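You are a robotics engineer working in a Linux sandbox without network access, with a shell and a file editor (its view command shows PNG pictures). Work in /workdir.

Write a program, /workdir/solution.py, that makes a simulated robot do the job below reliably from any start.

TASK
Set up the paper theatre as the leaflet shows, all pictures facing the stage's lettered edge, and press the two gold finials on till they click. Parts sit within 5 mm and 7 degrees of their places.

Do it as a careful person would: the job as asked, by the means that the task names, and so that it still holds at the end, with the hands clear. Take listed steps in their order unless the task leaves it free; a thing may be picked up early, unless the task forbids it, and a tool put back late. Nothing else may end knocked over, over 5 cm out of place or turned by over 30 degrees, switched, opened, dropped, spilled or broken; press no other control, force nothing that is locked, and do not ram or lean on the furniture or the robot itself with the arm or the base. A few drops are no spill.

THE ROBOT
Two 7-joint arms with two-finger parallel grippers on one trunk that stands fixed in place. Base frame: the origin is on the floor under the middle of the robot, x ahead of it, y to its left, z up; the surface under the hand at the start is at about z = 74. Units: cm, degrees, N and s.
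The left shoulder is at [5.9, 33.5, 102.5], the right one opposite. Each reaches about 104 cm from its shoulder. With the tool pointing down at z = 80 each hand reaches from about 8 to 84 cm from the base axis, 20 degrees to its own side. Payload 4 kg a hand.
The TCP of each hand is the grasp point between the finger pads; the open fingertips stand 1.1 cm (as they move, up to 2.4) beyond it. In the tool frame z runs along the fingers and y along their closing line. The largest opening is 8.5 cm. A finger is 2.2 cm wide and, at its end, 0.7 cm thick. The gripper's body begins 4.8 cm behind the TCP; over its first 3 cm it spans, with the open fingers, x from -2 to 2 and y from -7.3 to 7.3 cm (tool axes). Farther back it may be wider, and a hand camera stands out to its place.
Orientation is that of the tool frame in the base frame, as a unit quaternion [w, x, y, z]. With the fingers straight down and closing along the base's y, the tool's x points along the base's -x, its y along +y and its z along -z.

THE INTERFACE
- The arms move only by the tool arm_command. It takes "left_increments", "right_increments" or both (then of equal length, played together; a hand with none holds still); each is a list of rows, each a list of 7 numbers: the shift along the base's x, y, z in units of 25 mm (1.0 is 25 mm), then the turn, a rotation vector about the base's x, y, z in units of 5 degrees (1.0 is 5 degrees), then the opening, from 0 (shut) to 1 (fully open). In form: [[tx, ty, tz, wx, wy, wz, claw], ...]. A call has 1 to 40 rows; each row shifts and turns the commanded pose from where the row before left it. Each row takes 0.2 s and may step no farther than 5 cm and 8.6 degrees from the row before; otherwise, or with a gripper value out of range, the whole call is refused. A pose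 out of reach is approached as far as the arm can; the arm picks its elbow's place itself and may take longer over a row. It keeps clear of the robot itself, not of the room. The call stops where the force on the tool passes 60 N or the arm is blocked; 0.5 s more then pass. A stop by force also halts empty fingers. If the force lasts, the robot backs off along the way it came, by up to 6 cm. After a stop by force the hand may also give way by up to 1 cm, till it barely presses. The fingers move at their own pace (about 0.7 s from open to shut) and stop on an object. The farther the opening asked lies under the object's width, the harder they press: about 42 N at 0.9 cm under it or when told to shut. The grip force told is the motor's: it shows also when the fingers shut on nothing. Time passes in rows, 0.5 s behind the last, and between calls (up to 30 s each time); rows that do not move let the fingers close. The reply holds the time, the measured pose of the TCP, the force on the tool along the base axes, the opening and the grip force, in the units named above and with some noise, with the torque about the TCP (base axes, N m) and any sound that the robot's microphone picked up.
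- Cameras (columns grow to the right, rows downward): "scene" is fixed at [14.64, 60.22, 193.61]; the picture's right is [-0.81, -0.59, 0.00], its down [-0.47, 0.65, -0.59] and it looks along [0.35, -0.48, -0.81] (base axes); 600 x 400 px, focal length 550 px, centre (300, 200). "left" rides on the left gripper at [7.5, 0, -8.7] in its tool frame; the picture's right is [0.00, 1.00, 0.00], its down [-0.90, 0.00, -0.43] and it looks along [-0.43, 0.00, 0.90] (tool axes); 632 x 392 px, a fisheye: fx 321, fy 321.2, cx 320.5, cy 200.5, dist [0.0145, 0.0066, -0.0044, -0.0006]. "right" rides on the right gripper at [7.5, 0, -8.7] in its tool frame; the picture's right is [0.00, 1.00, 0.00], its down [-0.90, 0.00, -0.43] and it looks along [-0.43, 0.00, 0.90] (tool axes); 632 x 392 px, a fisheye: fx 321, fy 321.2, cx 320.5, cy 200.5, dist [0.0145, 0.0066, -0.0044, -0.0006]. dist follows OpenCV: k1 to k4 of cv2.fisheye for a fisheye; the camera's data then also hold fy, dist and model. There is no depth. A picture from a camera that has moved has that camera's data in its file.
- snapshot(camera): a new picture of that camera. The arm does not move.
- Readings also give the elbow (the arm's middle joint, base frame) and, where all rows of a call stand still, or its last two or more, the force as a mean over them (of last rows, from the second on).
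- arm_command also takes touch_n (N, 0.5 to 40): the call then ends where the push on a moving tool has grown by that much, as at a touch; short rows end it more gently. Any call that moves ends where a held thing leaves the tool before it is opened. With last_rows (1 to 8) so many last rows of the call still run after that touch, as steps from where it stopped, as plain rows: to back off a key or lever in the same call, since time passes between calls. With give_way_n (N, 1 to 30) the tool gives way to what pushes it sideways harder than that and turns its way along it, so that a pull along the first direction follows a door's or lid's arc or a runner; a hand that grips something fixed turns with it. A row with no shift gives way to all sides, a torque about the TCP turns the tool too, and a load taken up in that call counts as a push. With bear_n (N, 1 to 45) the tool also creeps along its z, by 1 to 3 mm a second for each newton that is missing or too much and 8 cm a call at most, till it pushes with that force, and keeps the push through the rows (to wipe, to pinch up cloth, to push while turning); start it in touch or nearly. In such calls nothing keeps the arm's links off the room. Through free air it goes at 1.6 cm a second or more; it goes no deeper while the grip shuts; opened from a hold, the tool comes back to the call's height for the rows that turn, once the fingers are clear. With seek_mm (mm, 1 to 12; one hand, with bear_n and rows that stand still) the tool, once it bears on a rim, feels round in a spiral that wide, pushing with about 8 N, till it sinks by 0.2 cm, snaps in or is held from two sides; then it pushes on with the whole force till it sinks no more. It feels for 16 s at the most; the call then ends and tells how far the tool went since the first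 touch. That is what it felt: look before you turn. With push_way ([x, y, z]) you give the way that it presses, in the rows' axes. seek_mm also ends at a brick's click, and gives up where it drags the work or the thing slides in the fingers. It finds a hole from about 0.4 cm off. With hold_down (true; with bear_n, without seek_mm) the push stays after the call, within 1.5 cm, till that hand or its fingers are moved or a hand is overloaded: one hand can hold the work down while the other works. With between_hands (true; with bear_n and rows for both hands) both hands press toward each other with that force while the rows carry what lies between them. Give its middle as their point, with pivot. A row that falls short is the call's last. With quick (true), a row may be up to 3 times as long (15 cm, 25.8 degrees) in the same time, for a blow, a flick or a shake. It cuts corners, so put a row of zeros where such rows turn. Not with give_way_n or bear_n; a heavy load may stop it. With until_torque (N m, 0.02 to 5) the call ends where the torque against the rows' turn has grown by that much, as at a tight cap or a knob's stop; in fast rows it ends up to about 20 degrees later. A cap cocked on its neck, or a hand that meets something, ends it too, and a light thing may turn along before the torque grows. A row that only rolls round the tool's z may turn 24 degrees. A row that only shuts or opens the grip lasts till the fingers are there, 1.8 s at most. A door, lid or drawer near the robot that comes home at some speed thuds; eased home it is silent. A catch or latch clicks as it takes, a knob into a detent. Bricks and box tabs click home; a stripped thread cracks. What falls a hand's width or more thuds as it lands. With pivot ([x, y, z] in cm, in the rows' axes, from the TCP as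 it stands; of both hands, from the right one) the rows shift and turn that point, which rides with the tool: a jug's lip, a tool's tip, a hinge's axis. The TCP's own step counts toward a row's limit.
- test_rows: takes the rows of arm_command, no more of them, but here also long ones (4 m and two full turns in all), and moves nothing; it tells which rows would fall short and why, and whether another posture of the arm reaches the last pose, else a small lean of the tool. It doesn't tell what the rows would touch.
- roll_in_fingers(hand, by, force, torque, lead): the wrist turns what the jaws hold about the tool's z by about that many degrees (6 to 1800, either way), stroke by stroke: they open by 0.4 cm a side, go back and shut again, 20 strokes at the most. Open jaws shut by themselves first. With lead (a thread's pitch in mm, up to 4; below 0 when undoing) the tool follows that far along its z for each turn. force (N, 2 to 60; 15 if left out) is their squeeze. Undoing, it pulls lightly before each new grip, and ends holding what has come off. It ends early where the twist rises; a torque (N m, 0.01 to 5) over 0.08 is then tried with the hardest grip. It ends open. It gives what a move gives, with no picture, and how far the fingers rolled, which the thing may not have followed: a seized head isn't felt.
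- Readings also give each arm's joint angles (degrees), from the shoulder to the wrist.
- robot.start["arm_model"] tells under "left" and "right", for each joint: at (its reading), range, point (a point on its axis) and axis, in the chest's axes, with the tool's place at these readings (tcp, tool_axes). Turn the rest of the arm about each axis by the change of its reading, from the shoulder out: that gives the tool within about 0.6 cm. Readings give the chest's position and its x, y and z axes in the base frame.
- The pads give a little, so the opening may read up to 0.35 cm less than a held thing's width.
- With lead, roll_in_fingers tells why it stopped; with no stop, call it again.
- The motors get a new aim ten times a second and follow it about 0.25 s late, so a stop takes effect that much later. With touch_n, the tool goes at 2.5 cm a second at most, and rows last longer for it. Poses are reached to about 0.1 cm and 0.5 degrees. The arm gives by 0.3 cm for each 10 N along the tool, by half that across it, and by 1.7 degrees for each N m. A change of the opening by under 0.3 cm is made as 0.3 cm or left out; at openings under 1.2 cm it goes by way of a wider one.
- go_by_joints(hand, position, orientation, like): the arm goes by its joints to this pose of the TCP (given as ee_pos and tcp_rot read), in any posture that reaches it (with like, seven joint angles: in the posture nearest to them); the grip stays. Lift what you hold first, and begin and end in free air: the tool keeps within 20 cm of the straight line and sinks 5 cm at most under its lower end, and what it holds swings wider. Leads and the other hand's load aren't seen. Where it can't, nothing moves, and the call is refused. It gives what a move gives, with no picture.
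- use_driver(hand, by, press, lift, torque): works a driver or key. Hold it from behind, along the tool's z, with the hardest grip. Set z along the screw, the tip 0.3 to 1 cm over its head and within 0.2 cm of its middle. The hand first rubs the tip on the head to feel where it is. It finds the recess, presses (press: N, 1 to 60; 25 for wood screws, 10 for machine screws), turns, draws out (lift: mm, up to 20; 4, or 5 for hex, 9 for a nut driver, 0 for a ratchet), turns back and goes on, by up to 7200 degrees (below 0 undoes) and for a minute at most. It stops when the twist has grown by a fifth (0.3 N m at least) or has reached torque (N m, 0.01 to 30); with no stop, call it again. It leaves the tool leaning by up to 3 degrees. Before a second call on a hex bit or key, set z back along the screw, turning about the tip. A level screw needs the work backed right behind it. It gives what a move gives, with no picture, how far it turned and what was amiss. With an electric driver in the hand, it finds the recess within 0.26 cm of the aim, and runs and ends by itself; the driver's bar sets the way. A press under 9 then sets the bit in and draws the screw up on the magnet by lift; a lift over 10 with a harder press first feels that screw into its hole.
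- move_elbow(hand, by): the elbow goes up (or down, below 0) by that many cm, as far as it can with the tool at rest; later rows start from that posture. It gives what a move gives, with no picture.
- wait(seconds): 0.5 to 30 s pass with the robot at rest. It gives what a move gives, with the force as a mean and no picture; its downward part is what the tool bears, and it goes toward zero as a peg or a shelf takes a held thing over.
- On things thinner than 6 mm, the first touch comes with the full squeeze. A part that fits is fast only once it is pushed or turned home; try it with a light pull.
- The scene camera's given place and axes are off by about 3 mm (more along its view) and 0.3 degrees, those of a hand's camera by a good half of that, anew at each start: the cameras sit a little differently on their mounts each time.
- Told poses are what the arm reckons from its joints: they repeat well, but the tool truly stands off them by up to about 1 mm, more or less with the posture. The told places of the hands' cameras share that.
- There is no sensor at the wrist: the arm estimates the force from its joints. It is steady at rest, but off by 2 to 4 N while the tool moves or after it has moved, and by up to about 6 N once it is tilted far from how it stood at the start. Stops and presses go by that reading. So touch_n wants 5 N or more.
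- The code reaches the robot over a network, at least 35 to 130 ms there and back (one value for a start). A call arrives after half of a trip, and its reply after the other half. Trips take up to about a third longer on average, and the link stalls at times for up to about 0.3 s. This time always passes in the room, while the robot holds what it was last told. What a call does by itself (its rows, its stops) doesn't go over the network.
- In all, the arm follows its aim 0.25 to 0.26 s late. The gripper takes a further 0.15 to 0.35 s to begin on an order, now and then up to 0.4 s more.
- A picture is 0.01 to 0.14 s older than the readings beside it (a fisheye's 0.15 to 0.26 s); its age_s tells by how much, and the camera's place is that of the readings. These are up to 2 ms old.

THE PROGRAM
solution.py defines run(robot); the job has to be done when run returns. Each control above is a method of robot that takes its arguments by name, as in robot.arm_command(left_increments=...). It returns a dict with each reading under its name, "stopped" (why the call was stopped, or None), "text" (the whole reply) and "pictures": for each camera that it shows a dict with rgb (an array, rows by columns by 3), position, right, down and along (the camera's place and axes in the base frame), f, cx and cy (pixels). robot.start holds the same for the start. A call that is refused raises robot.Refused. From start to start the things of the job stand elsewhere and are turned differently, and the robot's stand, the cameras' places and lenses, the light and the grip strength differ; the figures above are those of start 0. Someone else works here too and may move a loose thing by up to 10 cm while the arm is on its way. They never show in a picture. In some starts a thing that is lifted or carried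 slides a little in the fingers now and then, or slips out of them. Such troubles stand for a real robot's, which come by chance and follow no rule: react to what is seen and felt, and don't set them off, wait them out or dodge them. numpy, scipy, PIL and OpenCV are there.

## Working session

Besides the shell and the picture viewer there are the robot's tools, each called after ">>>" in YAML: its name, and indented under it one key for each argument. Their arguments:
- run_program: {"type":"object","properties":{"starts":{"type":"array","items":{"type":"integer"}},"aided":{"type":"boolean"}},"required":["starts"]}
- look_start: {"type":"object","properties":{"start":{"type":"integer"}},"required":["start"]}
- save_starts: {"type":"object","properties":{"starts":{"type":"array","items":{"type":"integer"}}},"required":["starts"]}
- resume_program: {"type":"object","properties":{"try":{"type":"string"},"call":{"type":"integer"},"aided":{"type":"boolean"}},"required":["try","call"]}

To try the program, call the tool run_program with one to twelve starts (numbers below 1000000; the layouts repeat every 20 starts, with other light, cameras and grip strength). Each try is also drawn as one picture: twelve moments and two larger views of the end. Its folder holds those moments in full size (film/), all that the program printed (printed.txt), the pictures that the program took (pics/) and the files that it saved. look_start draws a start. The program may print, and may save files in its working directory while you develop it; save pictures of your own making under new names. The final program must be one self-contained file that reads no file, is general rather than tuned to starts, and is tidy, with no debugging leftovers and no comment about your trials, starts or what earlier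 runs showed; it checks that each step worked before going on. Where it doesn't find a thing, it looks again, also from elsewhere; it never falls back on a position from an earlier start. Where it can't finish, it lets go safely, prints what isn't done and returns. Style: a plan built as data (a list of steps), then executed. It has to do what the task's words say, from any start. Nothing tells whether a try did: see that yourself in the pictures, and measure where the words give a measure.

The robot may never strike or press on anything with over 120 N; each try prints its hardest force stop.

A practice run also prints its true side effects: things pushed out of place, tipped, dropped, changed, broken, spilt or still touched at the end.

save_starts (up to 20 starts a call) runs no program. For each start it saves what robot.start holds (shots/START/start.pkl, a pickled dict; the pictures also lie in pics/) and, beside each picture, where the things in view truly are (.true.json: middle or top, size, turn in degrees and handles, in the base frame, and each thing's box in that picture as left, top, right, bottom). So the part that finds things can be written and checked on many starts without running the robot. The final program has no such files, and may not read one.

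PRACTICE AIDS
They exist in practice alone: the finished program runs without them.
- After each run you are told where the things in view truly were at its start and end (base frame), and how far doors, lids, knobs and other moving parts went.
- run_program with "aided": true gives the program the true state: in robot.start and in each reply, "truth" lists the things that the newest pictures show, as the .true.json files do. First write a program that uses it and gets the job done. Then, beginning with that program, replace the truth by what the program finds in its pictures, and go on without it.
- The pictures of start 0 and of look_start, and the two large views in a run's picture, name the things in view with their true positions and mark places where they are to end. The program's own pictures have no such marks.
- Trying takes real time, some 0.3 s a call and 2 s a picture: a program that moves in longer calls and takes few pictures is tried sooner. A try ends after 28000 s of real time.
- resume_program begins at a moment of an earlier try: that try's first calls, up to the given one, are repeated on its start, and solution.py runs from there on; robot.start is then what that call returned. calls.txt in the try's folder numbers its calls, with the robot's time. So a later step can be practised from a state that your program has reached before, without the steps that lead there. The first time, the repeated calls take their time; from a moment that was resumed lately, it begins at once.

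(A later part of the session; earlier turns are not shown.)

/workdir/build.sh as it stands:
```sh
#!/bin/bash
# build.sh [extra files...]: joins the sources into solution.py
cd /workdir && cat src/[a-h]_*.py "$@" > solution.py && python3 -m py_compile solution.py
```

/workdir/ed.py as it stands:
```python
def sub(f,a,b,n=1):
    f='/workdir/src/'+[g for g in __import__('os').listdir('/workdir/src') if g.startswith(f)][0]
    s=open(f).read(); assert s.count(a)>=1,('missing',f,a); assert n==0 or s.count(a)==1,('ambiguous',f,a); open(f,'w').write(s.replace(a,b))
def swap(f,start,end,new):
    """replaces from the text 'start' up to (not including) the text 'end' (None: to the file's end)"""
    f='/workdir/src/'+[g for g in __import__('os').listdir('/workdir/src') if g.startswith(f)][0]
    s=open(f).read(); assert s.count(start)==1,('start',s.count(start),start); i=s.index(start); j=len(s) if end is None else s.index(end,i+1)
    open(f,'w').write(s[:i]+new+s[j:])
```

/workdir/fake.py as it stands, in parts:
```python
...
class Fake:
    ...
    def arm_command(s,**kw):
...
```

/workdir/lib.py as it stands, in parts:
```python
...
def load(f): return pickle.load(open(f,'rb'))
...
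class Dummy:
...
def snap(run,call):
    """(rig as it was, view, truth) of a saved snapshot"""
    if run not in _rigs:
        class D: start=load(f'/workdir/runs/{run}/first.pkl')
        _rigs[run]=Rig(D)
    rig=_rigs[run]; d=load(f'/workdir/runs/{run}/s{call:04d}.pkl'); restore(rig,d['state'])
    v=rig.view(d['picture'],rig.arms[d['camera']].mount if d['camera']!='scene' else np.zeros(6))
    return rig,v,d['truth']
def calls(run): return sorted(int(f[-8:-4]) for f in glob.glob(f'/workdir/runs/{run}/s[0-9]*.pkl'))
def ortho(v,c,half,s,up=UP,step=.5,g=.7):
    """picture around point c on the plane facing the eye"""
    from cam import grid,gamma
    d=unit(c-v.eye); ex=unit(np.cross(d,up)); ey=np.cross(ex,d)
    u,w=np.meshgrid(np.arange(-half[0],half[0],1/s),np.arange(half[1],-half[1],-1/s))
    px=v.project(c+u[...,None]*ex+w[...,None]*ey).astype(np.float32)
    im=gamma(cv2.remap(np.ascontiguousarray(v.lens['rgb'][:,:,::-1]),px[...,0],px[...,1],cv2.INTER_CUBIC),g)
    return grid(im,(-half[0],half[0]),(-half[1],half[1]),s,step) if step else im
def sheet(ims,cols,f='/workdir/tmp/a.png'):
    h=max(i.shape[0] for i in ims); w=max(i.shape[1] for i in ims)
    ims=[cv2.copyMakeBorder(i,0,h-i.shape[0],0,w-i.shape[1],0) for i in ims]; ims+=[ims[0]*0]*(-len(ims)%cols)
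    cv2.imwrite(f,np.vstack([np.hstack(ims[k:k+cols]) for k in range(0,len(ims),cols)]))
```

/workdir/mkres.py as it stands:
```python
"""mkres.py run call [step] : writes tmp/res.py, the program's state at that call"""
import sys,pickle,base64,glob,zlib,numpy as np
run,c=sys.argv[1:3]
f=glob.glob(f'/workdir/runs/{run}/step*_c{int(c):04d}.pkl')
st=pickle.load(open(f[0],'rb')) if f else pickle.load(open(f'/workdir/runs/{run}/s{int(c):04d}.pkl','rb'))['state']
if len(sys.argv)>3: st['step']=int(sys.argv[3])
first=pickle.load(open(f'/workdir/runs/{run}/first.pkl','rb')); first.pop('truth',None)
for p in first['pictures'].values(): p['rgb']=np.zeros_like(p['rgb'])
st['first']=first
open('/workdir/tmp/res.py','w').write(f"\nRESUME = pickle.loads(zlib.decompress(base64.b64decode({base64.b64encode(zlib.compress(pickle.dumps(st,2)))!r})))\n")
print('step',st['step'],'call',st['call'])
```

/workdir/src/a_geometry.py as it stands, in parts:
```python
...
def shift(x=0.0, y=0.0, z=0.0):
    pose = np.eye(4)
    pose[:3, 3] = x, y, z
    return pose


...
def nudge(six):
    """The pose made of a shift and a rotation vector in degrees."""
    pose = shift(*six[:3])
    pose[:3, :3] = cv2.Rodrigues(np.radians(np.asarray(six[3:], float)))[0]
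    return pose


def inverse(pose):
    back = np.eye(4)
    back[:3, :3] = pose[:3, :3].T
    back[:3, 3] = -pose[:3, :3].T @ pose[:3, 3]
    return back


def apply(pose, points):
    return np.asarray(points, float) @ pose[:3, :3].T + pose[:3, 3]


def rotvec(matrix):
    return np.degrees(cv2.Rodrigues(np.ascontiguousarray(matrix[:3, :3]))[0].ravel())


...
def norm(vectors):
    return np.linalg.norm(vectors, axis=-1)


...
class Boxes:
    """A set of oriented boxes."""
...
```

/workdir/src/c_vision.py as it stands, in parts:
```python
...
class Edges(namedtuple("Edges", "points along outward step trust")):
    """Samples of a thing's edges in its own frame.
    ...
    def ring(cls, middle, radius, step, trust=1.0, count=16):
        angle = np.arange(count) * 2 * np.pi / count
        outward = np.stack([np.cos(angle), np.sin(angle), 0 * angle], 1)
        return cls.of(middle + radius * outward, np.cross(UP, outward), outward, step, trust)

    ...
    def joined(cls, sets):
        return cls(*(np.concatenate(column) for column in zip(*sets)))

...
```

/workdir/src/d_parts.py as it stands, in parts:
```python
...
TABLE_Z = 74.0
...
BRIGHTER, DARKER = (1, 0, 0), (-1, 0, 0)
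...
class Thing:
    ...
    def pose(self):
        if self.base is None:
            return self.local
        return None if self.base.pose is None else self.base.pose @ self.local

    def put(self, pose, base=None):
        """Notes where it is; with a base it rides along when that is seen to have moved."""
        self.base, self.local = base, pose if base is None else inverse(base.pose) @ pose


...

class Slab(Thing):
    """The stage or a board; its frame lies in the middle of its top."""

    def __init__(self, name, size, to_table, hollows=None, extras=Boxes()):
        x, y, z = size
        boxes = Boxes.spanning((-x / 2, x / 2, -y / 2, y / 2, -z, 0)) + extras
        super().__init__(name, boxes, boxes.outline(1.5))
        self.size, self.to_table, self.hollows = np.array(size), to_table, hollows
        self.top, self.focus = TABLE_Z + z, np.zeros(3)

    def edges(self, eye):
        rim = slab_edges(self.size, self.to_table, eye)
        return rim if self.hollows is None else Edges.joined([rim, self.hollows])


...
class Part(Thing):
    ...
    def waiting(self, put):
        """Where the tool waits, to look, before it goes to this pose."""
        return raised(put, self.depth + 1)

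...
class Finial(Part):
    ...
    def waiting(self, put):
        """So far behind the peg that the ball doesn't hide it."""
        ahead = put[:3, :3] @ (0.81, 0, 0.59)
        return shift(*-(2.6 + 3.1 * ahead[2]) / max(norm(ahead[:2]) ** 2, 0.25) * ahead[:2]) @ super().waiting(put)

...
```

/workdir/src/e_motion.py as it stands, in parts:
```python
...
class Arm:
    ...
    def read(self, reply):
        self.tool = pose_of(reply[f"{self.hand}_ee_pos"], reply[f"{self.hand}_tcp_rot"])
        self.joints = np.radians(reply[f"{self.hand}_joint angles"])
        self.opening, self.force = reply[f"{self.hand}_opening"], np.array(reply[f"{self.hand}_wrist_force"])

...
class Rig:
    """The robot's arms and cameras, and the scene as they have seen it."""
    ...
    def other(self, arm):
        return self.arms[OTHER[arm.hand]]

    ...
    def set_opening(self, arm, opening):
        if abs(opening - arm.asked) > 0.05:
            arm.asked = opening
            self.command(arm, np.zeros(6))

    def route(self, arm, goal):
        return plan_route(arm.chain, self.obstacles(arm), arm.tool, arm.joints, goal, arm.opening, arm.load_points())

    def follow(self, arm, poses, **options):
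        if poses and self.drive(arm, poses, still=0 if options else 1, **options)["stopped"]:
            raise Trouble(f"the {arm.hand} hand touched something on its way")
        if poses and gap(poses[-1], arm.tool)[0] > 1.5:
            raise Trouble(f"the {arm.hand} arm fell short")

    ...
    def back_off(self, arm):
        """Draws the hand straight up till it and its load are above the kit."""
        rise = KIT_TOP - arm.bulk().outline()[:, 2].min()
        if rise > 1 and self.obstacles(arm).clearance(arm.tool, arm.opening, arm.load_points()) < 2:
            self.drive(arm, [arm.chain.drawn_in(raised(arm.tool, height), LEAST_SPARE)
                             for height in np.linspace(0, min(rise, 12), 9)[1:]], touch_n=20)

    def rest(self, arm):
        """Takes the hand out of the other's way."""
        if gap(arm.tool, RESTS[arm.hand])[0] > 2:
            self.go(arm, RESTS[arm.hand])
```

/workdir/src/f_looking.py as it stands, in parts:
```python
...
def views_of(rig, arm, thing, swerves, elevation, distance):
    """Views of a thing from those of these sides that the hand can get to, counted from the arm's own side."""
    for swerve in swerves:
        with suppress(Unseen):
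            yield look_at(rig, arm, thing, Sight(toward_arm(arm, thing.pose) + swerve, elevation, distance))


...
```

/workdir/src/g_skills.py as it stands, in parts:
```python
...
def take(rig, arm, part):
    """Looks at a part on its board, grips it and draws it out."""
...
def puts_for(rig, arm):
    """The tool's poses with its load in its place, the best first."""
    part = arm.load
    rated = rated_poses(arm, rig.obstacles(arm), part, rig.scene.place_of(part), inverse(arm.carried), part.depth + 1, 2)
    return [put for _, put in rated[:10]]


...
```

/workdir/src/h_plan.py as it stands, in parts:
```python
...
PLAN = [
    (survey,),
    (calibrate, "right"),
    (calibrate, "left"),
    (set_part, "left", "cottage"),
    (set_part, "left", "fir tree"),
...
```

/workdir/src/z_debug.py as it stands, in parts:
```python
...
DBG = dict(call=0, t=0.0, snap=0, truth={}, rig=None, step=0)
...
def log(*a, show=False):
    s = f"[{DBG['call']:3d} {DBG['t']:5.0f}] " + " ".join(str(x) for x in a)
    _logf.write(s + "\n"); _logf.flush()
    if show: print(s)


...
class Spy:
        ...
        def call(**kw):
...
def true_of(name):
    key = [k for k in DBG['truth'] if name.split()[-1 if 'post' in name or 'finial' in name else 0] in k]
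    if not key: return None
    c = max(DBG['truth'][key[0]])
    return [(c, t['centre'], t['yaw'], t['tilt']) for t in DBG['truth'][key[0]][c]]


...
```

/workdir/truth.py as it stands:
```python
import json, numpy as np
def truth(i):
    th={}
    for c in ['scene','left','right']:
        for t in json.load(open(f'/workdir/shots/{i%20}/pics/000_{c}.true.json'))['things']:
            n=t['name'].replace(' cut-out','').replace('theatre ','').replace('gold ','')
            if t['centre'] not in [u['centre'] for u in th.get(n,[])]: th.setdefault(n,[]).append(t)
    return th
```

```bash
cd /workdir && grep -v "fit " runs/018_start109/log.txt | awk '$0 ~ /^\[ ?(9[3-9]|11[3-9]|12[5-9]|13[0-3]) /' | cut -c1-190
```

```text
[ 93   185] arm_ r 1  [ 42.67  -8.79  81.57   0.47 -20.04  -0.03] F [1.2 0.7 0.7] op 4.44 0.2 E [ 38. -28. 130.]   
[ 94   188] arm_ r 12  [ 37.66 -10.48  79.27 -73.33   0.07  -0.09] F [ 1.3  1.  -0.6] op 4.44 0.1 E [ 26. -20. 137.]   
[ 95   189] arm_ r 2  [ 37.66 -10.57  77.17 -73.33   0.07  -0.09] F [3.1 0.9 0.3] op 4.44 0.1 E [ 27. -19. 136.]   
[ 96   192] arm_ r 10 {'touch_n': 6} [ 37.65 -10.51  76.44 -73.33   0.14  -0.18] F [ 1.7  1.  -0.6] op 4.44 0.1 E [ 28. -19. 136.]   STOP stopped in row 10 (right hand): the force on the too
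[ 96   192] TOUCH z 76.44 expected 76.17214503625631
[ 97   192] arm_ r 1  [ 37.65 -10.49  76.68 -73.33   0.07  -0.09] F [ 3.9 -0.5 -1.2] op 4.44 0.0 E [ 27. -19. 136.]   
[ 98   194] arm_ r 1  [ 37.65 -10.49  76.7  -73.33   0.07  -0.09] F [ 3.8 -1.1  0. ] op 0.0 30.8 E [ 27. -19. 136.]   
[ 98   194] GRIP 0.0
[ 99   194] arm_ r 8  [ 37.61 -10.57  78.65 -73.33   0.16  -0.02] F [ 1.2  2.  -2.2] op 0.0 33.1 E [ 26. -20. 137.]   STOP stopped in row 3 (right hand): the held thing left the tool; the co
[ 99   194] TROUBLE stopped in row 3 (right hand): the held thing left the tool; the commanded pose is now the measured one
[113   216] arm_ r 1  [ 42.55  -8.76  81.6    0.07 -20.04   0.25] F [ 0.6 -0.8  1.1] op 4.4 0.0 E [ 36. -26. 131.]   
[114   219] arm_ r 12  [ 37.57 -10.65  79.28 -73.17  -0.23   0.12] F [ 0.5 -0.8 -2. ] op 4.4 0.1 E [ 24. -19. 138.]   
[115   220] arm_ r 2  [ 37.49 -10.66  77.21 -73.17  -0.16   0.02] F [-0.3 -0.7 -0.9] op 4.4 0.1 E [ 26. -18. 136.]   
[116   222] arm_ r 10 {'touch_n': 6} [ 37.58 -10.63  76.51 -73.01  -0.16   0.02] F [ 1.8 -0.6  1.2] op 4.4 0.0 E [ 26. -18. 136.]   STOP stopped in row 8 (right hand): the force on the tool 
[116   222] TOUCH z 76.51 expected 76.17817574156817
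[117   223] arm_ r 1  [ 37.59 -10.61  76.7  -73.01  -0.23   0.12] F [ 2.7 -0.1 -0.7] op 4.4 0.1 E [ 26. -18. 136.]   
[118   224] arm_ r 1  [ 37.6  -10.61  76.7  -73.01  -0.23   0.12] F [2.4 0.5 0.2] op 0.0 31.2 E [ 26. -18. 136.]   
[118   224] GRIP 0.0
[119   227] arm_ r 8  [ 37.56 -10.61  84.75 -73.01  -0.14   0.18] F [ 1.4  0.7 -1.2] op 0.0 31.1 E [ 21. -21. 140.]   
[125   233] snapshot right
[125   233] DOWN 4.4 [(125, [39.3, -16.0, 74.1], -163.0, 90)]
[126   234] arm_ r 1  [ 37.52 -10.63  84.81 -73.17  -0.23   0.12] F [ 1.7 -0.7 -1.2] op 7.4 0.0 E [ 21. -22. 140.]   
[127   236] arm_ r 5  [ 39.96 -18.63  78.75 -73.07  -0.     0.  ] F [1.1 0.5 0.8] op 7.4 0.1 E [ 27. -23. 138.]   
[128   237] arm_ r 2  [ 39.97 -18.67  76.78 -73.07  -0.     0.  ] F [ 2.1  0.2 -1.5] op 7.4 0.0 E [ 28. -23. 137.]   
[129   239] arm_ r 10 {'touch_n': 6} [ 40.02 -18.61  75.52 -73.07  -0.     0.  ] F [-0.3  0.2  1.7] op 7.4 0.7 E [ 29. -22. 136.]   
[129   239] TOUCH z 75.52 expected 75.48040538832228
[130   240] arm_ r 1  [ 40.   -18.61  75.84 -73.01  -0.     0.  ] F [ 2.   0.7 -1.1] op 7.4 0.2 E [ 29. -22. 136.]   
[131   242] arm_ r 1  [ 40.   -18.62  75.93 -73.01  -0.     0.  ] F [ 1.6 -0.2  2.6] op 6.08 40.4 E [ 29. -23. 136.]   
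[131   242] GRIP 6.08
[132   244] arm_ r 8  [ 40.   -18.66  83.86 -73.07  -0.02  -0.16] F [1.5 1.4 0.4] op 6.08 40.8 E [ 23. -25. 140.]   
[133   244] snapshot right
```

```bash
cd /workdir
cat > tmp/e.py <<'E'
from ed import *
sub('d','''class Slab(Thing):''','''class Patch(Thing):
    """A piece of the table to be looked over."""

    radius = 10.0

    def __init__(self, x, y):
        super().__init__("table", Boxes(), np.zeros((0, 3)))
        self.focus = np.zeros(3)
        self.put(shift(x, y, TABLE_Z + 3.2))

    def edges(self, eye):
        return Edges.joined([Edges.ring(self.focus, share * self.radius, BRIGHTER) for share in (0.4, 0.9)])


class Slab(Thing):''')
E
PYTHONPATH=$PYTHONPATH:/workdir python3 tmp/e.py
cat > tmp/x4.py <<'E'

RS = np.random.RandomState(int(time.time() * 1000) % 100000)
def drop(rig, hand, name):
    arm, part = rig.arms[hand], rig.scene.parts[name]
    rig.rest(rig.other(arm))
    if part.base is None: return
    take(rig, arm, part)
    way = next(r for r in (rig.route(arm, part.waiting(p)) for p in puts_for(rig, arm)) if r)[0]
    cut = RS.randint(max(2, len(way) // 6), max(3, len(way) - 4))
    moves = [[*(b[:3, 3] - a[:3, 3]), *rotvec(b @ inverse(a))] for a, b in zip([arm.sent, *way], way[:cut + 3])]
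    rows = []
    for k, m in enumerate(np.array(moves)):
        n = int(np.ceil(max(norm(m[:3]) / 4.9, norm(m[3:]) / 8.5, 1)))
        rows += [[*(m / n / (2.5, 2.5, 2.5, 5, 5, 5)).tolist(), 0.0 if k < cut - 2 else (part.thickness + 0.5) / 8.5]] * n
    for f in range(0, len(rows), 40):
        rep = rig.robot.arm_command(**{hand + '_increments': rows[f:f + 40]})
    arm.read(rep); arm.sent = arm.tool; arm.asked = part.thickness + 0.5; arm.load = None
    patch = Patch(*apply(arm.tool @ arm.carried, part.focus)[:2])
    rig.back_off(arm)
    rig.set_opening(arm, 8.5)
    first = DBG['call']
    views = list(islice(views_of(rig, arm, patch, (0, -110, 110, -55, 55, 180), 60, 27), 3))
    log('DROP', name, '|', first, DBG['call'], '|', *patch.pose[:2, 3].round(1), '|', true_of(name))

keep = set(RS.choice(9, 3, replace=False))
PLAN[:] = PLAN[:3] + [(set_part if k in keep else drop, h, n) for k, (_, h, n) in enumerate(PLAN[3:14]) if n != 'backdrop' or k in keep] + [(drop, 'right', 'arch')]
_co = carry_out
def carry_out(rig, action, arguments):
    try: action(rig, *arguments)
    except (Trouble, StopIteration):
        for arm in rig.arms.values():
            arm.load = None
            with suppress(Trouble): rig.back_off(arm); rig.set_opening(arm, 3)
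    return True
E
./build.sh src/z_debug.py tmp/x4.py
```

```text
(no output)
```

>>> run_program:
  starts: [110,111,112,113,115,116]
  aided: true

```text
start 110: the program ran to its end; ended at 493 s after 261 calls; force stops 0; side effects: none; picture: runs/019_start110/film.png
truly, at the start (base frame, cm): theatre stage middle [60.2, -2.5, 75.5], turned 1.0 degrees; sky backdrop cut-out middle [73.6, 26.6, 82.6], turned -102.0 degrees; apple tree cut-out middle [69.6, -27.0, 80.7], turned -99.0 degrees; cottage cut-out middle [64.4, 21.9, 79.5], turned -102.0 degrees; fir tree cut-out middle [66.7, 32.7, 80.8], turned -102.0 degrees; pink flower cut-out middle [61.4, -25.7, 78.9], turned -99.0 degrees; sunflower cut-out middle [59.6, 32.7, 78.9], turned -102.0 degrees; tulip cut-out middle [57.4, 22.4, 78.8], turned -102.0 degrees; toadstool cut-out middle [51.3, 27.3, 77.2], turned -102.0 degrees; snail cut-out middle [53.0, -24.4, 77.1], turned -99.0 degrees; theatre post middle [69.8, -36.2, 83.9], turned -99.0 degrees; theatre post middle [62.9, -35.1, 83.9], turned -99.0 degrees; theatre arch middle [58.2, -42.2, 79.1], turned 171.0 degrees; gold finial middle [74.7, -31.5, 76.6], turned 159.0 degrees; gold finial middle [55.4, -31.2, 76.6], turned 156.0 degrees; slotted scenery board middle [62.8, 28.9, 74.8], turned -102.0 degrees
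truly, at the end (base frame, cm): theatre stage middle [60.2, -2.5, 75.5], turned 1.0 degrees; sky backdrop cut-out middle [36.4, 2.1, 75.8], turned 5.0 degrees; apple tree cut-out middle [63.0, -17.9, 75.1], turned -136.0 degrees; cottage cut-out middle [66.7, 3.9, 77.2], turned 63.0 degrees; fir tree cut-out middle [62.7, 10.8, 76.7], turned -42.0 degrees; pink flower cut-out middle [53.4, -2.7, 80.3], turned 1.0 degrees; sunflower cut-out middle [60.1, 9.8, 77.1], turned -53.0 degrees; tulip cut-out middle [52.8, 13.0, 74.1], turned -142.0 degrees; toadstool cut-out middle [56.0, 15.5, 77.0], turned -64.0 degrees; snail cut-out middle [56.1, -7.2, 78.5], turned 1.0 degrees; theatre post middle [48.2, -24.5, 76.3], turned -144.0 degrees; theatre post middle [61.8, -13.6, 77.6], turned 26.0 degrees; theatre arch middle [58.5, -38.1, 78.7], turned -168.0 degrees; gold finial middle [74.8, -31.5, 76.6], turned 159.0 degrees; gold finial middle [51.7, -32.9, 76.6], turned 39.0 degrees; arch parts board middle [59.6, -34.0, 75.4], turned -99.0 degrees
[261   493] END cpu 41

start 111: the program ran to its end; ended at 329 s after 200 calls; force stops 0; side effects: none; picture: runs/019_start111/film.png
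truly, at the start (base frame, cm): theatre stage middle [66.6, 2.3, 75.5], turned -91.0 degrees; sky backdrop cut-out middle [75.3, 37.3, 82.6], turned -94.0 degrees; apple tree cut-out middle [73.1, -20.8, 80.7], turned -89.0 degrees; cottage cut-out middle [66.9, 31.3, 79.5], turned -94.0 degrees; fir tree cut-out middle [67.6, 42.3, 80.8], turned -94.0 degrees; pink flower cut-out middle [64.7, -20.9, 78.9], turned -89.0 degrees; sunflower cut-out middle [60.5, 41.3, 78.9], turned -94.0 degrees; tulip cut-out middle [59.8, 30.8, 78.8], turned -94.0 degrees; toadstool cut-out middle [53.1, 34.8, 77.2], turned -94.0 degrees; snail cut-out middle [56.2, -21.0, 77.1], turned -89.0 degrees; theatre post middle [74.8, -29.8, 83.9], turned -89.0 degrees; theatre post middle [67.8, -29.9, 83.9], turned -89.0 degrees; theatre arch middle [64.4, -37.7, 79.1], turned -179.0 degrees; gold finial middle [69.3, -18.6, 76.6], turned 75.0 degrees; gold finial middle [61.6, -21.5, 76.6], turned 42.0 degrees; arch parts board middle [64.3, -29.4, 75.4], turned -89.0 degrees
truly, at the end (base frame, cm): theatre stage middle [66.6, 2.3, 75.5], turned -91.0 degrees; sky backdrop cut-out middle [75.3, 37.3, 82.6], turned -94.0 degrees; apple tree cut-out middle [71.9, -18.4, 76.6], turned -34.0 degrees; cottage cut-out middle [73.9, 21.1, 74.1], turned -92.0 degrees; fir tree cut-out middle [75.8, 23.1, 75.3], turned -108.0 degrees; pink flower cut-out middle [66.6, 9.1, 80.3], turned -91.0 degrees; sunflower cut-out middle [66.4, -4.5, 80.3], turned -91.0 degrees; tulip cut-out middle [65.0, 26.7, 75.7], turned -92.0 degrees; toadstool cut-out middle [53.1, 34.8, 77.2], turned -94.0 degrees; snail cut-out middle [62.0, 6.6, 78.5], turned -91.0 degrees; theatre post middle [66.3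, -19.3, 76.9], turned 34.0 degrees; theatre post middle [59.5, -13.6, 77.5], turned -144.0 degrees; theatre arch middle [60.7, -20.2, 79.7], turned -150.0 degrees; gold finial middle [68.9, -18.2, 76.6], turned 113.0 degrees; gold finial middle [60.9, -22.1, 76.6], turned -134.0 degrees; arch parts board middle [64.3, -29.4, 75.4], turned -89.0 degrees
[200   329] END cpu 24

start 112: the program ran to its end; ended at 387 s after 214 calls; force stops 0; side effects: none; picture: runs/019_start112/film.png
truly, at the start (base frame, cm): theatre stage middle [57.1, -0.5, 75.5], turned 8.0 degrees; sky backdrop cut-out middle [75.8, 31.8, 82.6], turned -90.0 degrees; apple tree cut-out middle [73.4, -29.7, 80.7], turned -101.0 degrees; cottage cut-out middle [67.7, 25.4, 79.5], turned -90.0 degrees; fir tree cut-out middle [67.8, 36.4, 80.8], turned -90.0 degrees; pink flower cut-out middle [65.2, -28.1, 78.9], turned -101.0 degrees; sunflower cut-out middle [60.8, 34.9, 78.9], turned -90.0 degrees; tulip cut-out middle [60.7, 24.4, 78.8], turned -90.0 degrees; toadstool cut-out middle [53.8, 27.9, 77.2], turned -90.0 degrees; snail cut-out middle [56.9, -26.4, 77.1], turned -101.0 degrees; theatre post middle [73.2, -38.9, 83.9], turned -101.0 degrees; theatre post middle [66.4, -37.5, 83.9], turned -101.0 degrees; theatre arch middle [61.4, -44.4, 79.1], turned 169.0 degrees; gold finial middle [59.8, -31.8, 76.6], turned -59.0 degrees; gold finial middle [70.8, -27.0, 76.6], turned 144.0 degrees; slotted scenery board middle [64.8, 31.9, 74.8], turned -90.0 degrees
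truly, at the end (base frame, cm): theatre stage middle [57.1, -0.6, 75.5], turned 8.0 degrees; sky backdrop cut-out middle [75.8, 31.8, 82.6], turned -90.0 degrees; apple tree cut-out middle [55.6, 0.1, 81.7], turned -11.0 degrees; cottage cut-out middle [56.5, 4.0, 80.9], turned 8.0 degrees; fir tree cut-out middle [60.6, 15.2, 75.0], turned 136.0 degrees; pink flower cut-out middle [62.3, -15.0, 74.1], turned 8.0 degrees; sunflower cut-out middle [63.9, 0.3, 80.3], turned 8.0 degrees; toadstool cut-out middle [56.6, 27.9, 75.9], turned -89.0 degrees; snail cut-out middle [53.6, -5.8, 78.5], turned 8.0 degrees; theatre post middle [66.1, -30.3, 76.3], turned -141.0 degrees; theatre post middle [75.2, -11.7, 74.7], turned -32.0 degrees; theatre arch middle [55.2, -25.8, 76.3], turned -103.0 degrees; gold finial middle [59.8, -31.8, 76.6], turned -59.0 degrees; gold finial middle [70.8, -27.0, 76.6], turned 144.0 degrees; arch parts board middle [63.0, -36.3, 75.4], turned -101.0 degrees; paper theatre leaflet middle [95.0, -4.7, 87.3], turned -88.0 degrees
[214   387] END cpu 34

start 113: the program ran to its end; ended at 391 s after 217 calls; force stops 0; side effects: none; picture: runs/019_start113/film.png
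truly, at the start (base frame, cm): theatre stage middle [64.8, 0.4, 75.5], turned 11.0 degrees; sky backdrop cut-out middle [76.0, 31.1, 82.6], turned -95.0 degrees; apple tree cut-out middle [70.4, -26.5, 80.7], turned -92.0 degrees; cottage cut-out middle [67.5, 25.3, 79.5], turned -95.0 degrees; fir tree cut-out middle [68.4, 36.2, 80.8], turned -95.0 degrees; pink flower cut-out middle [62.1, -26.2, 78.9], turned -92.0 degrees; sunflower cut-out middle [61.3, 35.3, 78.9], turned -95.0 degrees; tulip cut-out middle [60.4, 24.9, 78.8], turned -95.0 degrees; toadstool cut-out middle [53.8, 29.0, 77.2], turned -95.0 degrees; snail cut-out middle [53.6, -25.9, 77.1], turned -92.0 degrees; theatre post middle [71.8, -35.5, 83.9], turned -92.0 degrees; theatre post middle [64.8, -35.3, 83.9], turned -92.0 degrees; theatre arch middle [61.0, -43.0, 79.1], turned 178.0 degrees; gold finial middle [59.9, -16.8, 75.0], turned -159.0 degrees; gold finial middle [64.8, -27.6, 76.6], turned 149.0 degrees; arch parts board middle [61.3, -34.7, 75.4], turned -92.0 degrees
truly, at the end (base frame, cm): theatre stage middle [64.8, 0.4, 75.5], turned 11.0 degrees; sky backdrop cut-out middle [63.3, 8.5, 84.0], turned 11.0 degrees; apple tree cut-out middle [56.8, 3.7, 82.1], turned 11.0 degrees; cottage cut-out middle [66.3, 17.4, 79.1], turned 168.0 degrees; fir tree cut-out middle [63.7, 33.5, 80.3], turned -87.0 degrees; pink flower cut-out middle [60.6, -2.7, 77.2], turned -16.0 degrees; sunflower cut-out middle [61.1, 35.3, 78.9], turned -95.0 degrees; tulip cut-out middle [61.1, 26.8, 79.4], turned -91.0 degrees; toadstool cut-out middle [83.4, -1.4, 76.6], turned 9.0 degrees; snail cut-out middle [47.5, -7.0, 76.4], turned 14.0 degrees; theatre post middle [76.0, -35.5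, 83.9], turned -109.0 degrees; theatre post middle [65.0, -27.3, 76.3], turned -112.0 degrees; theatre arch middle [64.1, -43.9, 79.1], turned 168.0 degrees; gold finial middle [59.9, -16.8, 75.0], turned -159.0 degrees; gold finial middle [71.6, -27.7, 76.6], turned -19.0 degrees; arch parts board middle [65.2, -34.9, 75.4], turned -98.0 degrees
[217   391] END cpu 37

start 115: the program ran to its end; ended at 314 s after 180 calls; force stops 0; side effects: none; picture: runs/019_start115/film.png
truly, at the start (base frame, cm): theatre stage middle [63.2, -6.1, 75.5], turned -171.0 degrees; sky backdrop cut-out middle [75.1, 24.3, 82.6], turned -94.0 degrees; apple tree cut-out middle [73.9, -29.5, 80.7], turned -89.0 degrees; cottage cut-out middle [66.7, 18.4, 79.5], turned -94.0 degrees; fir tree cut-out middle [67.4, 29.4, 80.8], turned -94.0 degrees; pink flower cut-out middle [65.6, -29.7, 78.9], turned -89.0 degrees; sunflower cut-out middle [60.3, 28.4, 78.9], turned -94.0 degrees; tulip cut-out middle [59.6, 17.9, 78.8], turned -94.0 degrees; toadstool cut-out middle [52.9, 21.9, 77.2], turned -94.0 degrees; snail cut-out middle [57.1, -29.8, 77.1], turned -89.0 degrees; theatre post middle [75.7, -38.5, 83.9], turned -89.0 degrees; theatre post middle [68.7, -38.6, 83.9], turned -89.0 degrees; theatre arch middle [65.3, -46.5, 79.1], turned -179.0 degrees; gold finial middle [79.2, -37.7, 76.6], turned -106.0 degrees; gold finial middle [51.8, -37.4, 76.6], turned -10.0 degrees; slotted scenery board middle [64.1, 25.1, 74.8], turned -94.0 degrees
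truly, at the end (base frame, cm): theatre stage middle [63.2, -6.1, 75.5], turned -171.0 degrees; sky backdrop cut-out middle [75.4, 24.3, 82.6], turned -94.0 degrees; apple tree cut-out middle [74.0, -29.5, 80.7], turned -90.0 degrees; cottage cut-out middle [66.9, 18.4, 79.5], turned -94.0 degrees; fir tree cut-out middle [67.7, 29.4, 80.8], turned -94.0 degrees; pink flower cut-out middle [67.3, -7.6, 78.9], turned -146.0 degrees; sunflower cut-out middle [48.4, 5.4, 74.1], turned -66.0 degrees; tulip cut-out middle [63.1, -6.0, 80.2], turned -171.0 degrees; toadstool cut-out middle [54.0, 17.9, 78.4], turned -107.0 degrees; snail cut-out middle [66.5, -0.9, 78.5], turned -171.0 degrees; theatre post middle [75.6, -17.0, 77.4], turned -147.0 degrees; theatre post middle [50.3, -4.4, 77.7], turned -147.0 degrees; theatre arch middle [65.0, -40.5, 77.9], turned -178.0 degrees; gold finial middle [79.1, -37.7, 76.6], turned -106.0 degrees; gold finial middle [51.8, -37.5, 76.6], turned -10.0 degrees; arch parts board middle [65.2, -38.2, 75.4], turned -89.0 degrees
[180   314] END cpu 24

start 116: the program ran to its end; ended at 323 s after 203 calls; force stops 0; side effects: none; picture: runs/019_start116/film.png
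truly, at the start (base frame, cm): theatre stage middle [61.0, -2.3, 75.5], turned -88.0 degrees; sky backdrop cut-out middle [72.7, 33.1, 82.6], turned -91.0 degrees; apple tree cut-out middle [69.3, -25.1, 80.7], turned -80.0 degrees; cottage cut-out middle [64.6, 26.7, 79.5], turned -91.0 degrees; fir tree cut-out middle [64.8, 37.7, 80.8], turned -91.0 degrees; pink flower cut-out middle [61.1, -26.5, 78.9], turned -80.0 degrees; sunflower cut-out middle [57.8, 36.4, 78.9], turned -91.0 degrees; tulip cut-out middle [57.6, 25.9, 78.8], turned -91.0 degrees; toadstool cut-out middle [50.7, 29.5, 77.2], turned -91.0 degrees; snail cut-out middle [52.7, -27.9, 77.1], turned -80.0 degrees; theatre post middle [72.5, -33.7, 83.9], turned -80.0 degrees; theatre post middle [65.6, -34.9, 83.9], turned -80.0 degrees; theatre arch middle [63.5, -43.1, 79.1], turned -170.0 degrees; gold finial middle [64.5, -23.3, 76.6], turned 77.0 degrees; gold finial middle [49.2, -24.6, 76.6], turned 157.0 degrees; arch parts board middle [62.1, -35.0, 75.4], turned -80.0 degrees
truly, at the end (base frame, cm): theatre stage middle [61.0, -2.3, 75.5], turned -88.0 degrees; sky backdrop cut-out middle [71.6, 25.5, 82.6], turned -96.0 degrees; apple tree cut-out middle [65.2, 5.1, 82.1], turned -88.0 degrees; cottage cut-out middle [63.2, 19.9, 79.5], turned -96.0 degrees; fir tree cut-out middle [66.3, 14.9, 76.8], turned 166.0 degrees; pink flower cut-out middle [60.8, 4.4, 80.3], turned -88.0 degrees; sunflower cut-out middle [57.5, 30.0, 78.9], turned -96.0 degrees; tulip cut-out middle [56.2, 19.6, 78.8], turned -96.0 degrees; toadstool cut-out middle [49.8, 23.8, 77.2], turned -96.0 degrees; snail cut-out middle [55.0, -10.0, 79.7], turned -86.0 degrees; theatre post middle [73.5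, -33.3, 83.9], turned -80.0 degrees; theatre post middle [74.9, -35.5, 76.3], turned -94.0 degrees; theatre arch middle [63.5, -43.2, 79.1], turned -170.0 degrees; gold finial middle [64.6, -23.3, 76.6], turned 77.0 degrees; gold finial middle [49.3, -24.5, 76.6], turned 157.0 degrees; arch parts board middle [62.1, -34.9, 75.4], turned -80.0 degrees
[203   323] END cpu 23
```

```bash
cd /workdir && cat > tmp/ds.py <<'E'
exec(open('/workdir/lib.py').read())
import re,ast
def drops(pattern='019_start*'):
    out=[]
    for f in sorted(glob.glob(f'/workdir/runs/{pattern}/log.txt')):
        run=f.split('/')[-2]
        for l in open(f):
            if ' DROP ' in l:
                name,rng,spot,tr=[x.strip() for x in l.split(' DROP ')[1].split('|')]
                a,b=map(int,rng.split()); spot=np.array(spot.split(),float); tr=ast.literal_eval(tr)
                cs=[c for c in calls(run) if a<c<=b]
                out.append((run,name,cs,spot,tr))
    return out
def true_centre(run,name,cs,spot,tr):
    if 'post' not in name: return tr[0]
    first=load(f'/workdir/runs/{run}/s{cs[0]:04d}.pkl')
    return min(tr,key=lambda t:norm(np.array(t[1][:2])-spot)+(t[3]<5)*8)
E
cat > tmp/t.py <<'E'
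exec(open('/workdir/tmp/ds.py').read())
ims=[]
for k,d in enumerate(drops()):
    run,name,cs,spot,tr=d
    if not cs: print(k,'no views'); continue
    t=true_centre(*d); c=np.array(t[1])
    rig,v,_=snap(run,cs[0])
    im=ortho(v,c,(8,8),10,up=np.array([1.,0,.01]),step=0,g=1.0)
    cv2.putText(im,f'{k} {name[:6]} {norm(c[:2]-spot):.0f} t{t[3]}',(2,11),0,.4,(0,0,255),1); ims.append(im)
sheet(ims,8); print(len(ims))
E
python3 tmp/t.py
cat > tmp/t2.py <<'E'
import pickle,glob,numpy as np
np.set_printoptions(precision=1,suppress=True,linewidth=200)
rows=[]
for f in glob.glob('/workdir/runs/019*/moves.pkl'):
    for m in pickle.load(open(f,'rb')): rows.append((np.linalg.norm(np.array(m[6])-m[7]),len(m[4]),m[8],f[-13:-10],m[0],m[1]))
rows.sort(reverse=True); d=np.array([r[0] for r in rows]); print(len(d),np.percentile(d,[50,80,90,95,99,100]))
for r in rows[:8]: print(r)
E
python3 tmp/t2.py
```

```text
43
501 [ 0.2  0.4  0.5  1.2  5.6 11.5]
(np.float64(11.521709459781608), 23, 5.600000000000023, '110', 223, 'right')
(np.float64(10.74154982221783), 18, 4.400000000000006, '112', 104, 'left')
(np.float64(6.120955253244563), 16, 4.0, '115', 90, 'right')
(np.float64(5.938435700860587), 15, 4.399999999999977, '111', 163, 'right')
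(np.float64(5.640160816943677), 14, 3.8000000000000114, '110', 196, 'left')
(np.float64(5.5556925510914805), 22, 5.599999999999994, '116', 57, 'left')
(np.float64(4.026397274048862), 17, 4.800000000000011, '110', 148, 'left')
(np.float64(3.601038225330293), 14, 3.5, '113', 57, 'left')
```

View /workdir/tmp/a.png

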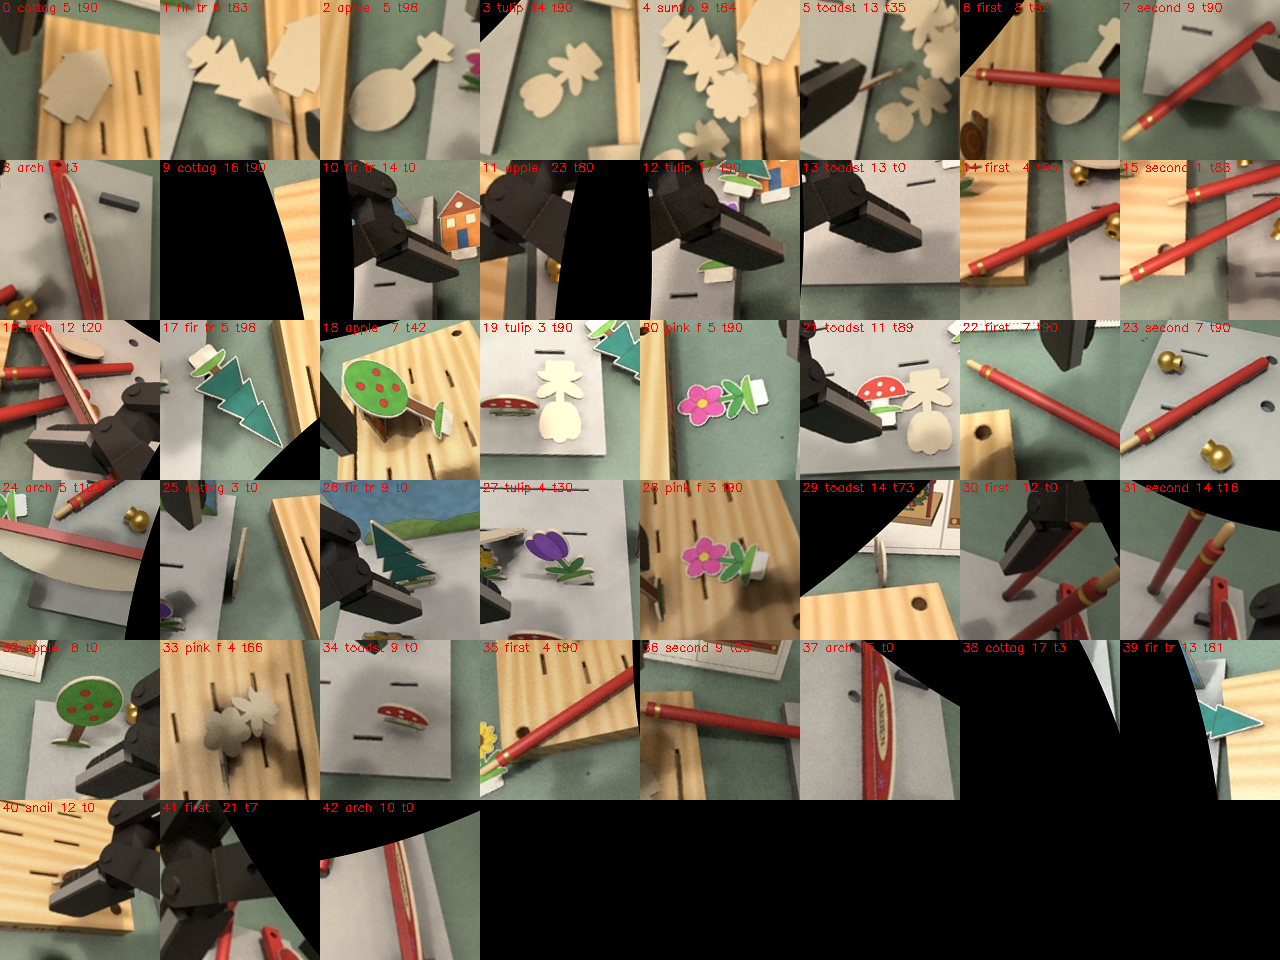

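```bash
cd /workdir && cat > tmp/t2.py <<'E'
exec(open('/workdir/lib.py').read())
np.set_printoptions(precision=0,suppress=True,linewidth=200)
rows=[]
for f in glob.glob('/workdir/runs/019*/moves.pkl'):
    for m in load(f): rows.append((np.linalg.norm(np.array(m[6])-m[7]),f,m))
rows.sort(key=lambda r:-r[0])
rig=Rig(Dummy(0))
for k,(d,f,(call,hand,q0,P,inc,q1,e1,pred,dt)) in enumerate(rows[:60]):
    if k>15 and k%6: continue
    c=rig.arms[hand].chain; q=q0; P=P.copy(); Q=[q0]
    for r in np.array(inc):
        N=nudge([0,0,0,*r[3:6]*5])@P; N[:3,3]=P[:3,3]+r[:3]*2.5; P=N; q,pl=c.follow(q,P); Q.append(q)
    Q=np.degrees(Q); rate=np.abs(np.diff(Q,axis=0)).max(0)
    print(f'{d:4.1f} {f[-13:-10]} {call:3d} {hand[0]} n{len(inc):2d} extra {dt-.2*len(inc):.1f}','min4,6,|2|',np.array([Q[:,3].min(),Q[:,5].min(),np.abs(Q[:,1]).min()]),'max|457|',np.abs(Q).max(0)[[3,4,6]],'rate',rate,'end',Q[-1],'miss',np.array(q1)-Q[-1])
E
python3 tmp/t2.py
```

```text
11.5 110 223 r n23 extra 1.0 min4,6,|2| [48. 15. 13.] max|457| [136.  98. 149.] rate [ 7.  7.  5. 12. 11. 13. 13.] end [-43.  27. -40. 136. -98.  15. 149.] miss [-16.  14. -27.  -1.  26. -21. -23.]
10.7 112 104 l n18 extra 0.8 min4,6,|2| [28. 67.  7.] max|457| [100.   7. 129.] rate [ 6.  7.  2. 14.  1.  7. 14.] end [-27.   7. -17.  99.   2.  75. 129.] miss [-42.  13. -59.  -1.  18.   4. -20.]
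 6.1 115  90 r n16 extra 0.8 min4,6,|2| [30. 73.  8.] max|457| [101.  19. 117.] rate [ 7.  6.  3. 12.  3.  5. 14.] end [-53.   8. -54. 101.   7.  75. 117.] miss [-14.   8. -24.  -0.  10.   2. -11.]
 5.9 111 163 r n15 extra 1.4 min4,6,|2| [63. 15.  8.] max|457| [136.  82. 122.] rate [ 9.  9.  5. 18. 12. 15. 13.] end [-36.  17. -46. 136. -82.  15. 122.] miss [-12.   7. -19.  -0.  15. -11. -15.]
 5.6 110 196 l n14 extra 1.0 min4,6,|2| [60. 66.  6.] max|457| [101.   6. 132.] rate [ 5.  5.  2.  8.  2.  3. 15.] end [ -9.   6.   3. 100.  -0.  74. 132.] miss [-48.   5. -56.  -1.  10.   1. -11.]
 5.6 116  57 l n22 extra 1.2 min4,6,|2| [44. 28.  8.] max|457| [104.  21. 126.] rate [12.  9.  9. 18.  5. 14. 16.] end [-45.   8. -38.  99.   5.  75. 126.] miss [-21.   7. -29.  -1.   9.   2. -10.]
 4.0 110 148 l n17 extra 1.4 min4,6,|2| [70. 40. 29.] max|457| [102.  17.  99.] rate [ 8.  5.  5.  9.  3.  7. 13.] end [-28.  34. -23. 101.  17.  49.  99.] miss [ -8.   3. -13.  -0.  10.   3.  -8.]
 3.6 113  57 l n14 extra 0.7 min4,6,|2| [54. 71. 10.] max|457| [ 98.  16. 124.] rate [ 7.  4.  3.  7.  2.  3. 14.] end [-50.  10. -45.  98.   7.  75. 124.] miss [-14.   4. -19.  -0.   6.   1.  -7.]
 3.1 113 149 l n19 extra 0.9 min4,6,|2| [36. 55.  9.] max|457| [ 99.  17. 125.] rate [ 6.  8.  4. 15.  2.  8. 14.] end [-48.   9. -42.  99.   6.  75. 125.] miss [-13.   4. -18.  -1.   5.   1.  -6.]
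 2.4 112 139 r n 8 extra 1.3 min4,6,|2| [101.  39.   6.] max|457| [115.  19. 121.] rate [ 5.  5.  5.  4.  3.  7. 12.] end [-16.  30. -24. 115.  19.  39.  58.] miss [ 6. -1.  9.  0. -7. -1.  7.]
 2.2 110  56 l n19 extra 0.9 min4,6,|2| [54. 49.  7.] max|457| [ 99.  10. 128.] rate [ 6.  6.  4. 10.  1.  6. 13.] end [-36.   7. -28.  99.   4.  74. 128.] miss [-15.   2. -19.  -0.   4.   0.  -4.]
 2.1 116 200 r n 5 extra 0.8 min4,6,|2| [93. 38. 15.] max|457| [119.  35.  66.] rate [ 9.  7.  2. 10.  8. 10. 16.] end [ 27.  32.  36.  93. -21.  62.  32.] miss [ 4.  2.  7.  0. -5.  1.  4.]
 1.9 110 165 r n 7 extra 1.7 min4,6,|2| [101.  46.   5.] max|457| [106.  12. 123.] rate [ 4.  5.  3.  2.  3.  7. 12.] end [-10.  31. -17. 105.  12.  46.  67.] miss [ 5. -1.  7.  0. -5. -0.  5.]
 1.7 113 214 r n23 extra 2.2 min4,6,|2| [59. 61. 46.] max|457| [78. 47. 87.] rate [1. 1. 2. 3. 2. 3. 6.] end [-15.  52. -12.  63.  11.  75.   1.] miss [-2. -1. -1.  2. -1. -1.  3.]
 1.7 112 106 r n 8 extra 1.6 min4,6,|2| [98. 49.  5.] max|457| [103.  14. 122.] rate [ 4.  6.  3.  2.  3.  6. 12.] end [-13.  35. -19.  98.  14.  49.  66.] miss [ 4. -1.  6.  0. -4. -1.  4.]
 1.7 113  59 r n 7 extra 1.6 min4,6,|2| [87. 64.  7.] max|457| [101.  23. 119.] rate [ 7.  7.  4.  4.  6.  3. 14.] end [-23.  37. -36.  87.  23.  64.  70.] miss [ 3. -1.  6. -0. -4. -1.  4.]
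 1.5 110 113 r n31 extra 1.9 min4,6,|2| [80. 39.  5.] max|457| [115.  45. 121.] rate [ 4.  3.  2.  4.  4.  8. 12.] end [  10.    7.  -18.  115.  -45.   39. -101.] miss [19. -1. 21.  0. -3.  2.  2.]
 1.3 110 241 r n 5 extra 0.9 min4,6,|2| [91. 33. 14.] max|457| [118.  22.  48.] rate [11.  7.  3. 11.  9. 10. 16.] end [38. 30. 10. 91. -6. 60. 15.] miss [ 3.  0.  5.  0. -3. -0.  3.]
 1.0 113 117 r n 7 extra 1.9 min4,6,|2| [101.  49.   7.] max|457| [104.  21. 120.] rate [ 5.  6.  4.  2.  4.  6. 12.] end [-20.  34. -29. 102.  21.  49.  69.] miss [ 2. -1.  3.  0. -3. -1.  2.]
 0.6 115 175 r n24 extra 1.0 min4,6,|2| [66. 16. 16.] max|457| [132.  91. 139.] rate [ 7.  5.  5. 10. 12. 13. 14.] end [  56.   26.   35.  132.   91.   16. -139.] miss [ 2.  0.  2. -0. -2. -1.  2.]
 0.6 110 225 r n11 extra 1.4 min4,6,|2| [78. -6. 20.] max|457| [135.  72. 125.] rate [20. 15. 26. 15. 14. 17. 20.] end [28. 37. 13. 78. -9. 66. 31.] miss [-1.  0. -3. -0.  3.  0. -2.]
 0.5 110 227 r n 9 extra 0.8 min4,6,|2| [77. 48. 34.] max|457| [87. 22. 70.] rate [8. 2. 2. 4. 4. 6. 8.] end [-12.  37.  -0.  86. -22.  48.  70.] miss [-1.  0. -1. -0.  1.  0. -1.]
 0.5 116 153 r n 7 extra 1.3 min4,6,|2| [102.  36.   4.] max|457| [118.   8. 126.] rate [1. 6. 1. 5. 3. 8. 3.] end [  1.  26.  11. 118.  -8.  36. 115.] miss [ 2. -0.  2.  0. -2.  0.  2.]
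```

```bash
cd /workdir && cat > tmp/t2.py <<'E'
exec(open('/workdir/lib.py').read())
np.set_printoptions(precision=1,suppress=True,linewidth=200)
rig=Rig(Dummy(0)); D=[]
for f in glob.glob(f'/workdir/runs/{sys.argv[1]}*/moves.pkl'):
  for (call,hand,q0,P,inc,q1,e1,pred,dt) in load(f):
    c=rig.arms[hand].chain; q=q0; P=P.copy(); Q=[q0]
    for r in np.array(inc):
        N=nudge([0,0,0,*r[3:6]*5])@P; N[:3,3]=P[:3,3]+r[:3]*2.5; P=N; q,pl=c.follow(q,P); Q.append(q)
    Q=np.degrees(Q); rate=np.abs(np.diff(Q,axis=0)).max(0)
    D.append([norm(np.array(e1)-pred),*rate,len(inc)])
D=np.array(D)
for name,r in (('J7',D[:,7]),('J5-7',D[:,5:8].max(1)),('J1-4 (wrist<11)',np.where(D[:,5:8].max(1)<11,D[:,1:5].max(1),-1))):
    print(name,[(lo,int(m.sum()),round(D[m,0].max(),1)) for lo in range(6,20) for m in [(r>=lo)&(r<lo+1)] if m.any()])
E
python3 tmp/t2.py 019 | sed 's/np.float64//g'
```

```text
J7 [(6, 44, (1.7)), (7, 45, (0.5)), (8, 41, (0.5)), (9, 26, (0.5)), (10, 19, (0.6)), (11, 16, (1.0)), (12, 26, (11.5)), (13, 7, (5.9)), (14, 5, (10.7)), (15, 3, (5.6)), (16, 2, (1.3)), (19, 1, (0.6))]
J5-7 [(6, 51, (1.7)), (7, 61, (0.5)), (8, 51, (0.6)), (9, 34, (0.6)), (10, 25, (0.6)), (11, 17, (1.0)), (12, 25, (11.5)), (13, 9, (3.6)), (14, 6, (10.7)), (15, 5, (5.9)), (16, 2, (1.3)), (17, 1, (0.2)), (18, 1, (0.1)), (19, 1, (0.6))]
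J1-4 (wrist<11) [(6, 42, (0.6)), (7, 50, (0.5)), (8, 29, (1.2)), (9, 29, (0.5)), (10, 23, (0.6)), (11, 23, (0.6)), (12, 9, (0.4)), (13, 12, (0.4)), (14, 10, (0.6)), (15, 6, (0.3)), (16, 7, (0.3)), (17, 3, (0.4))]
```

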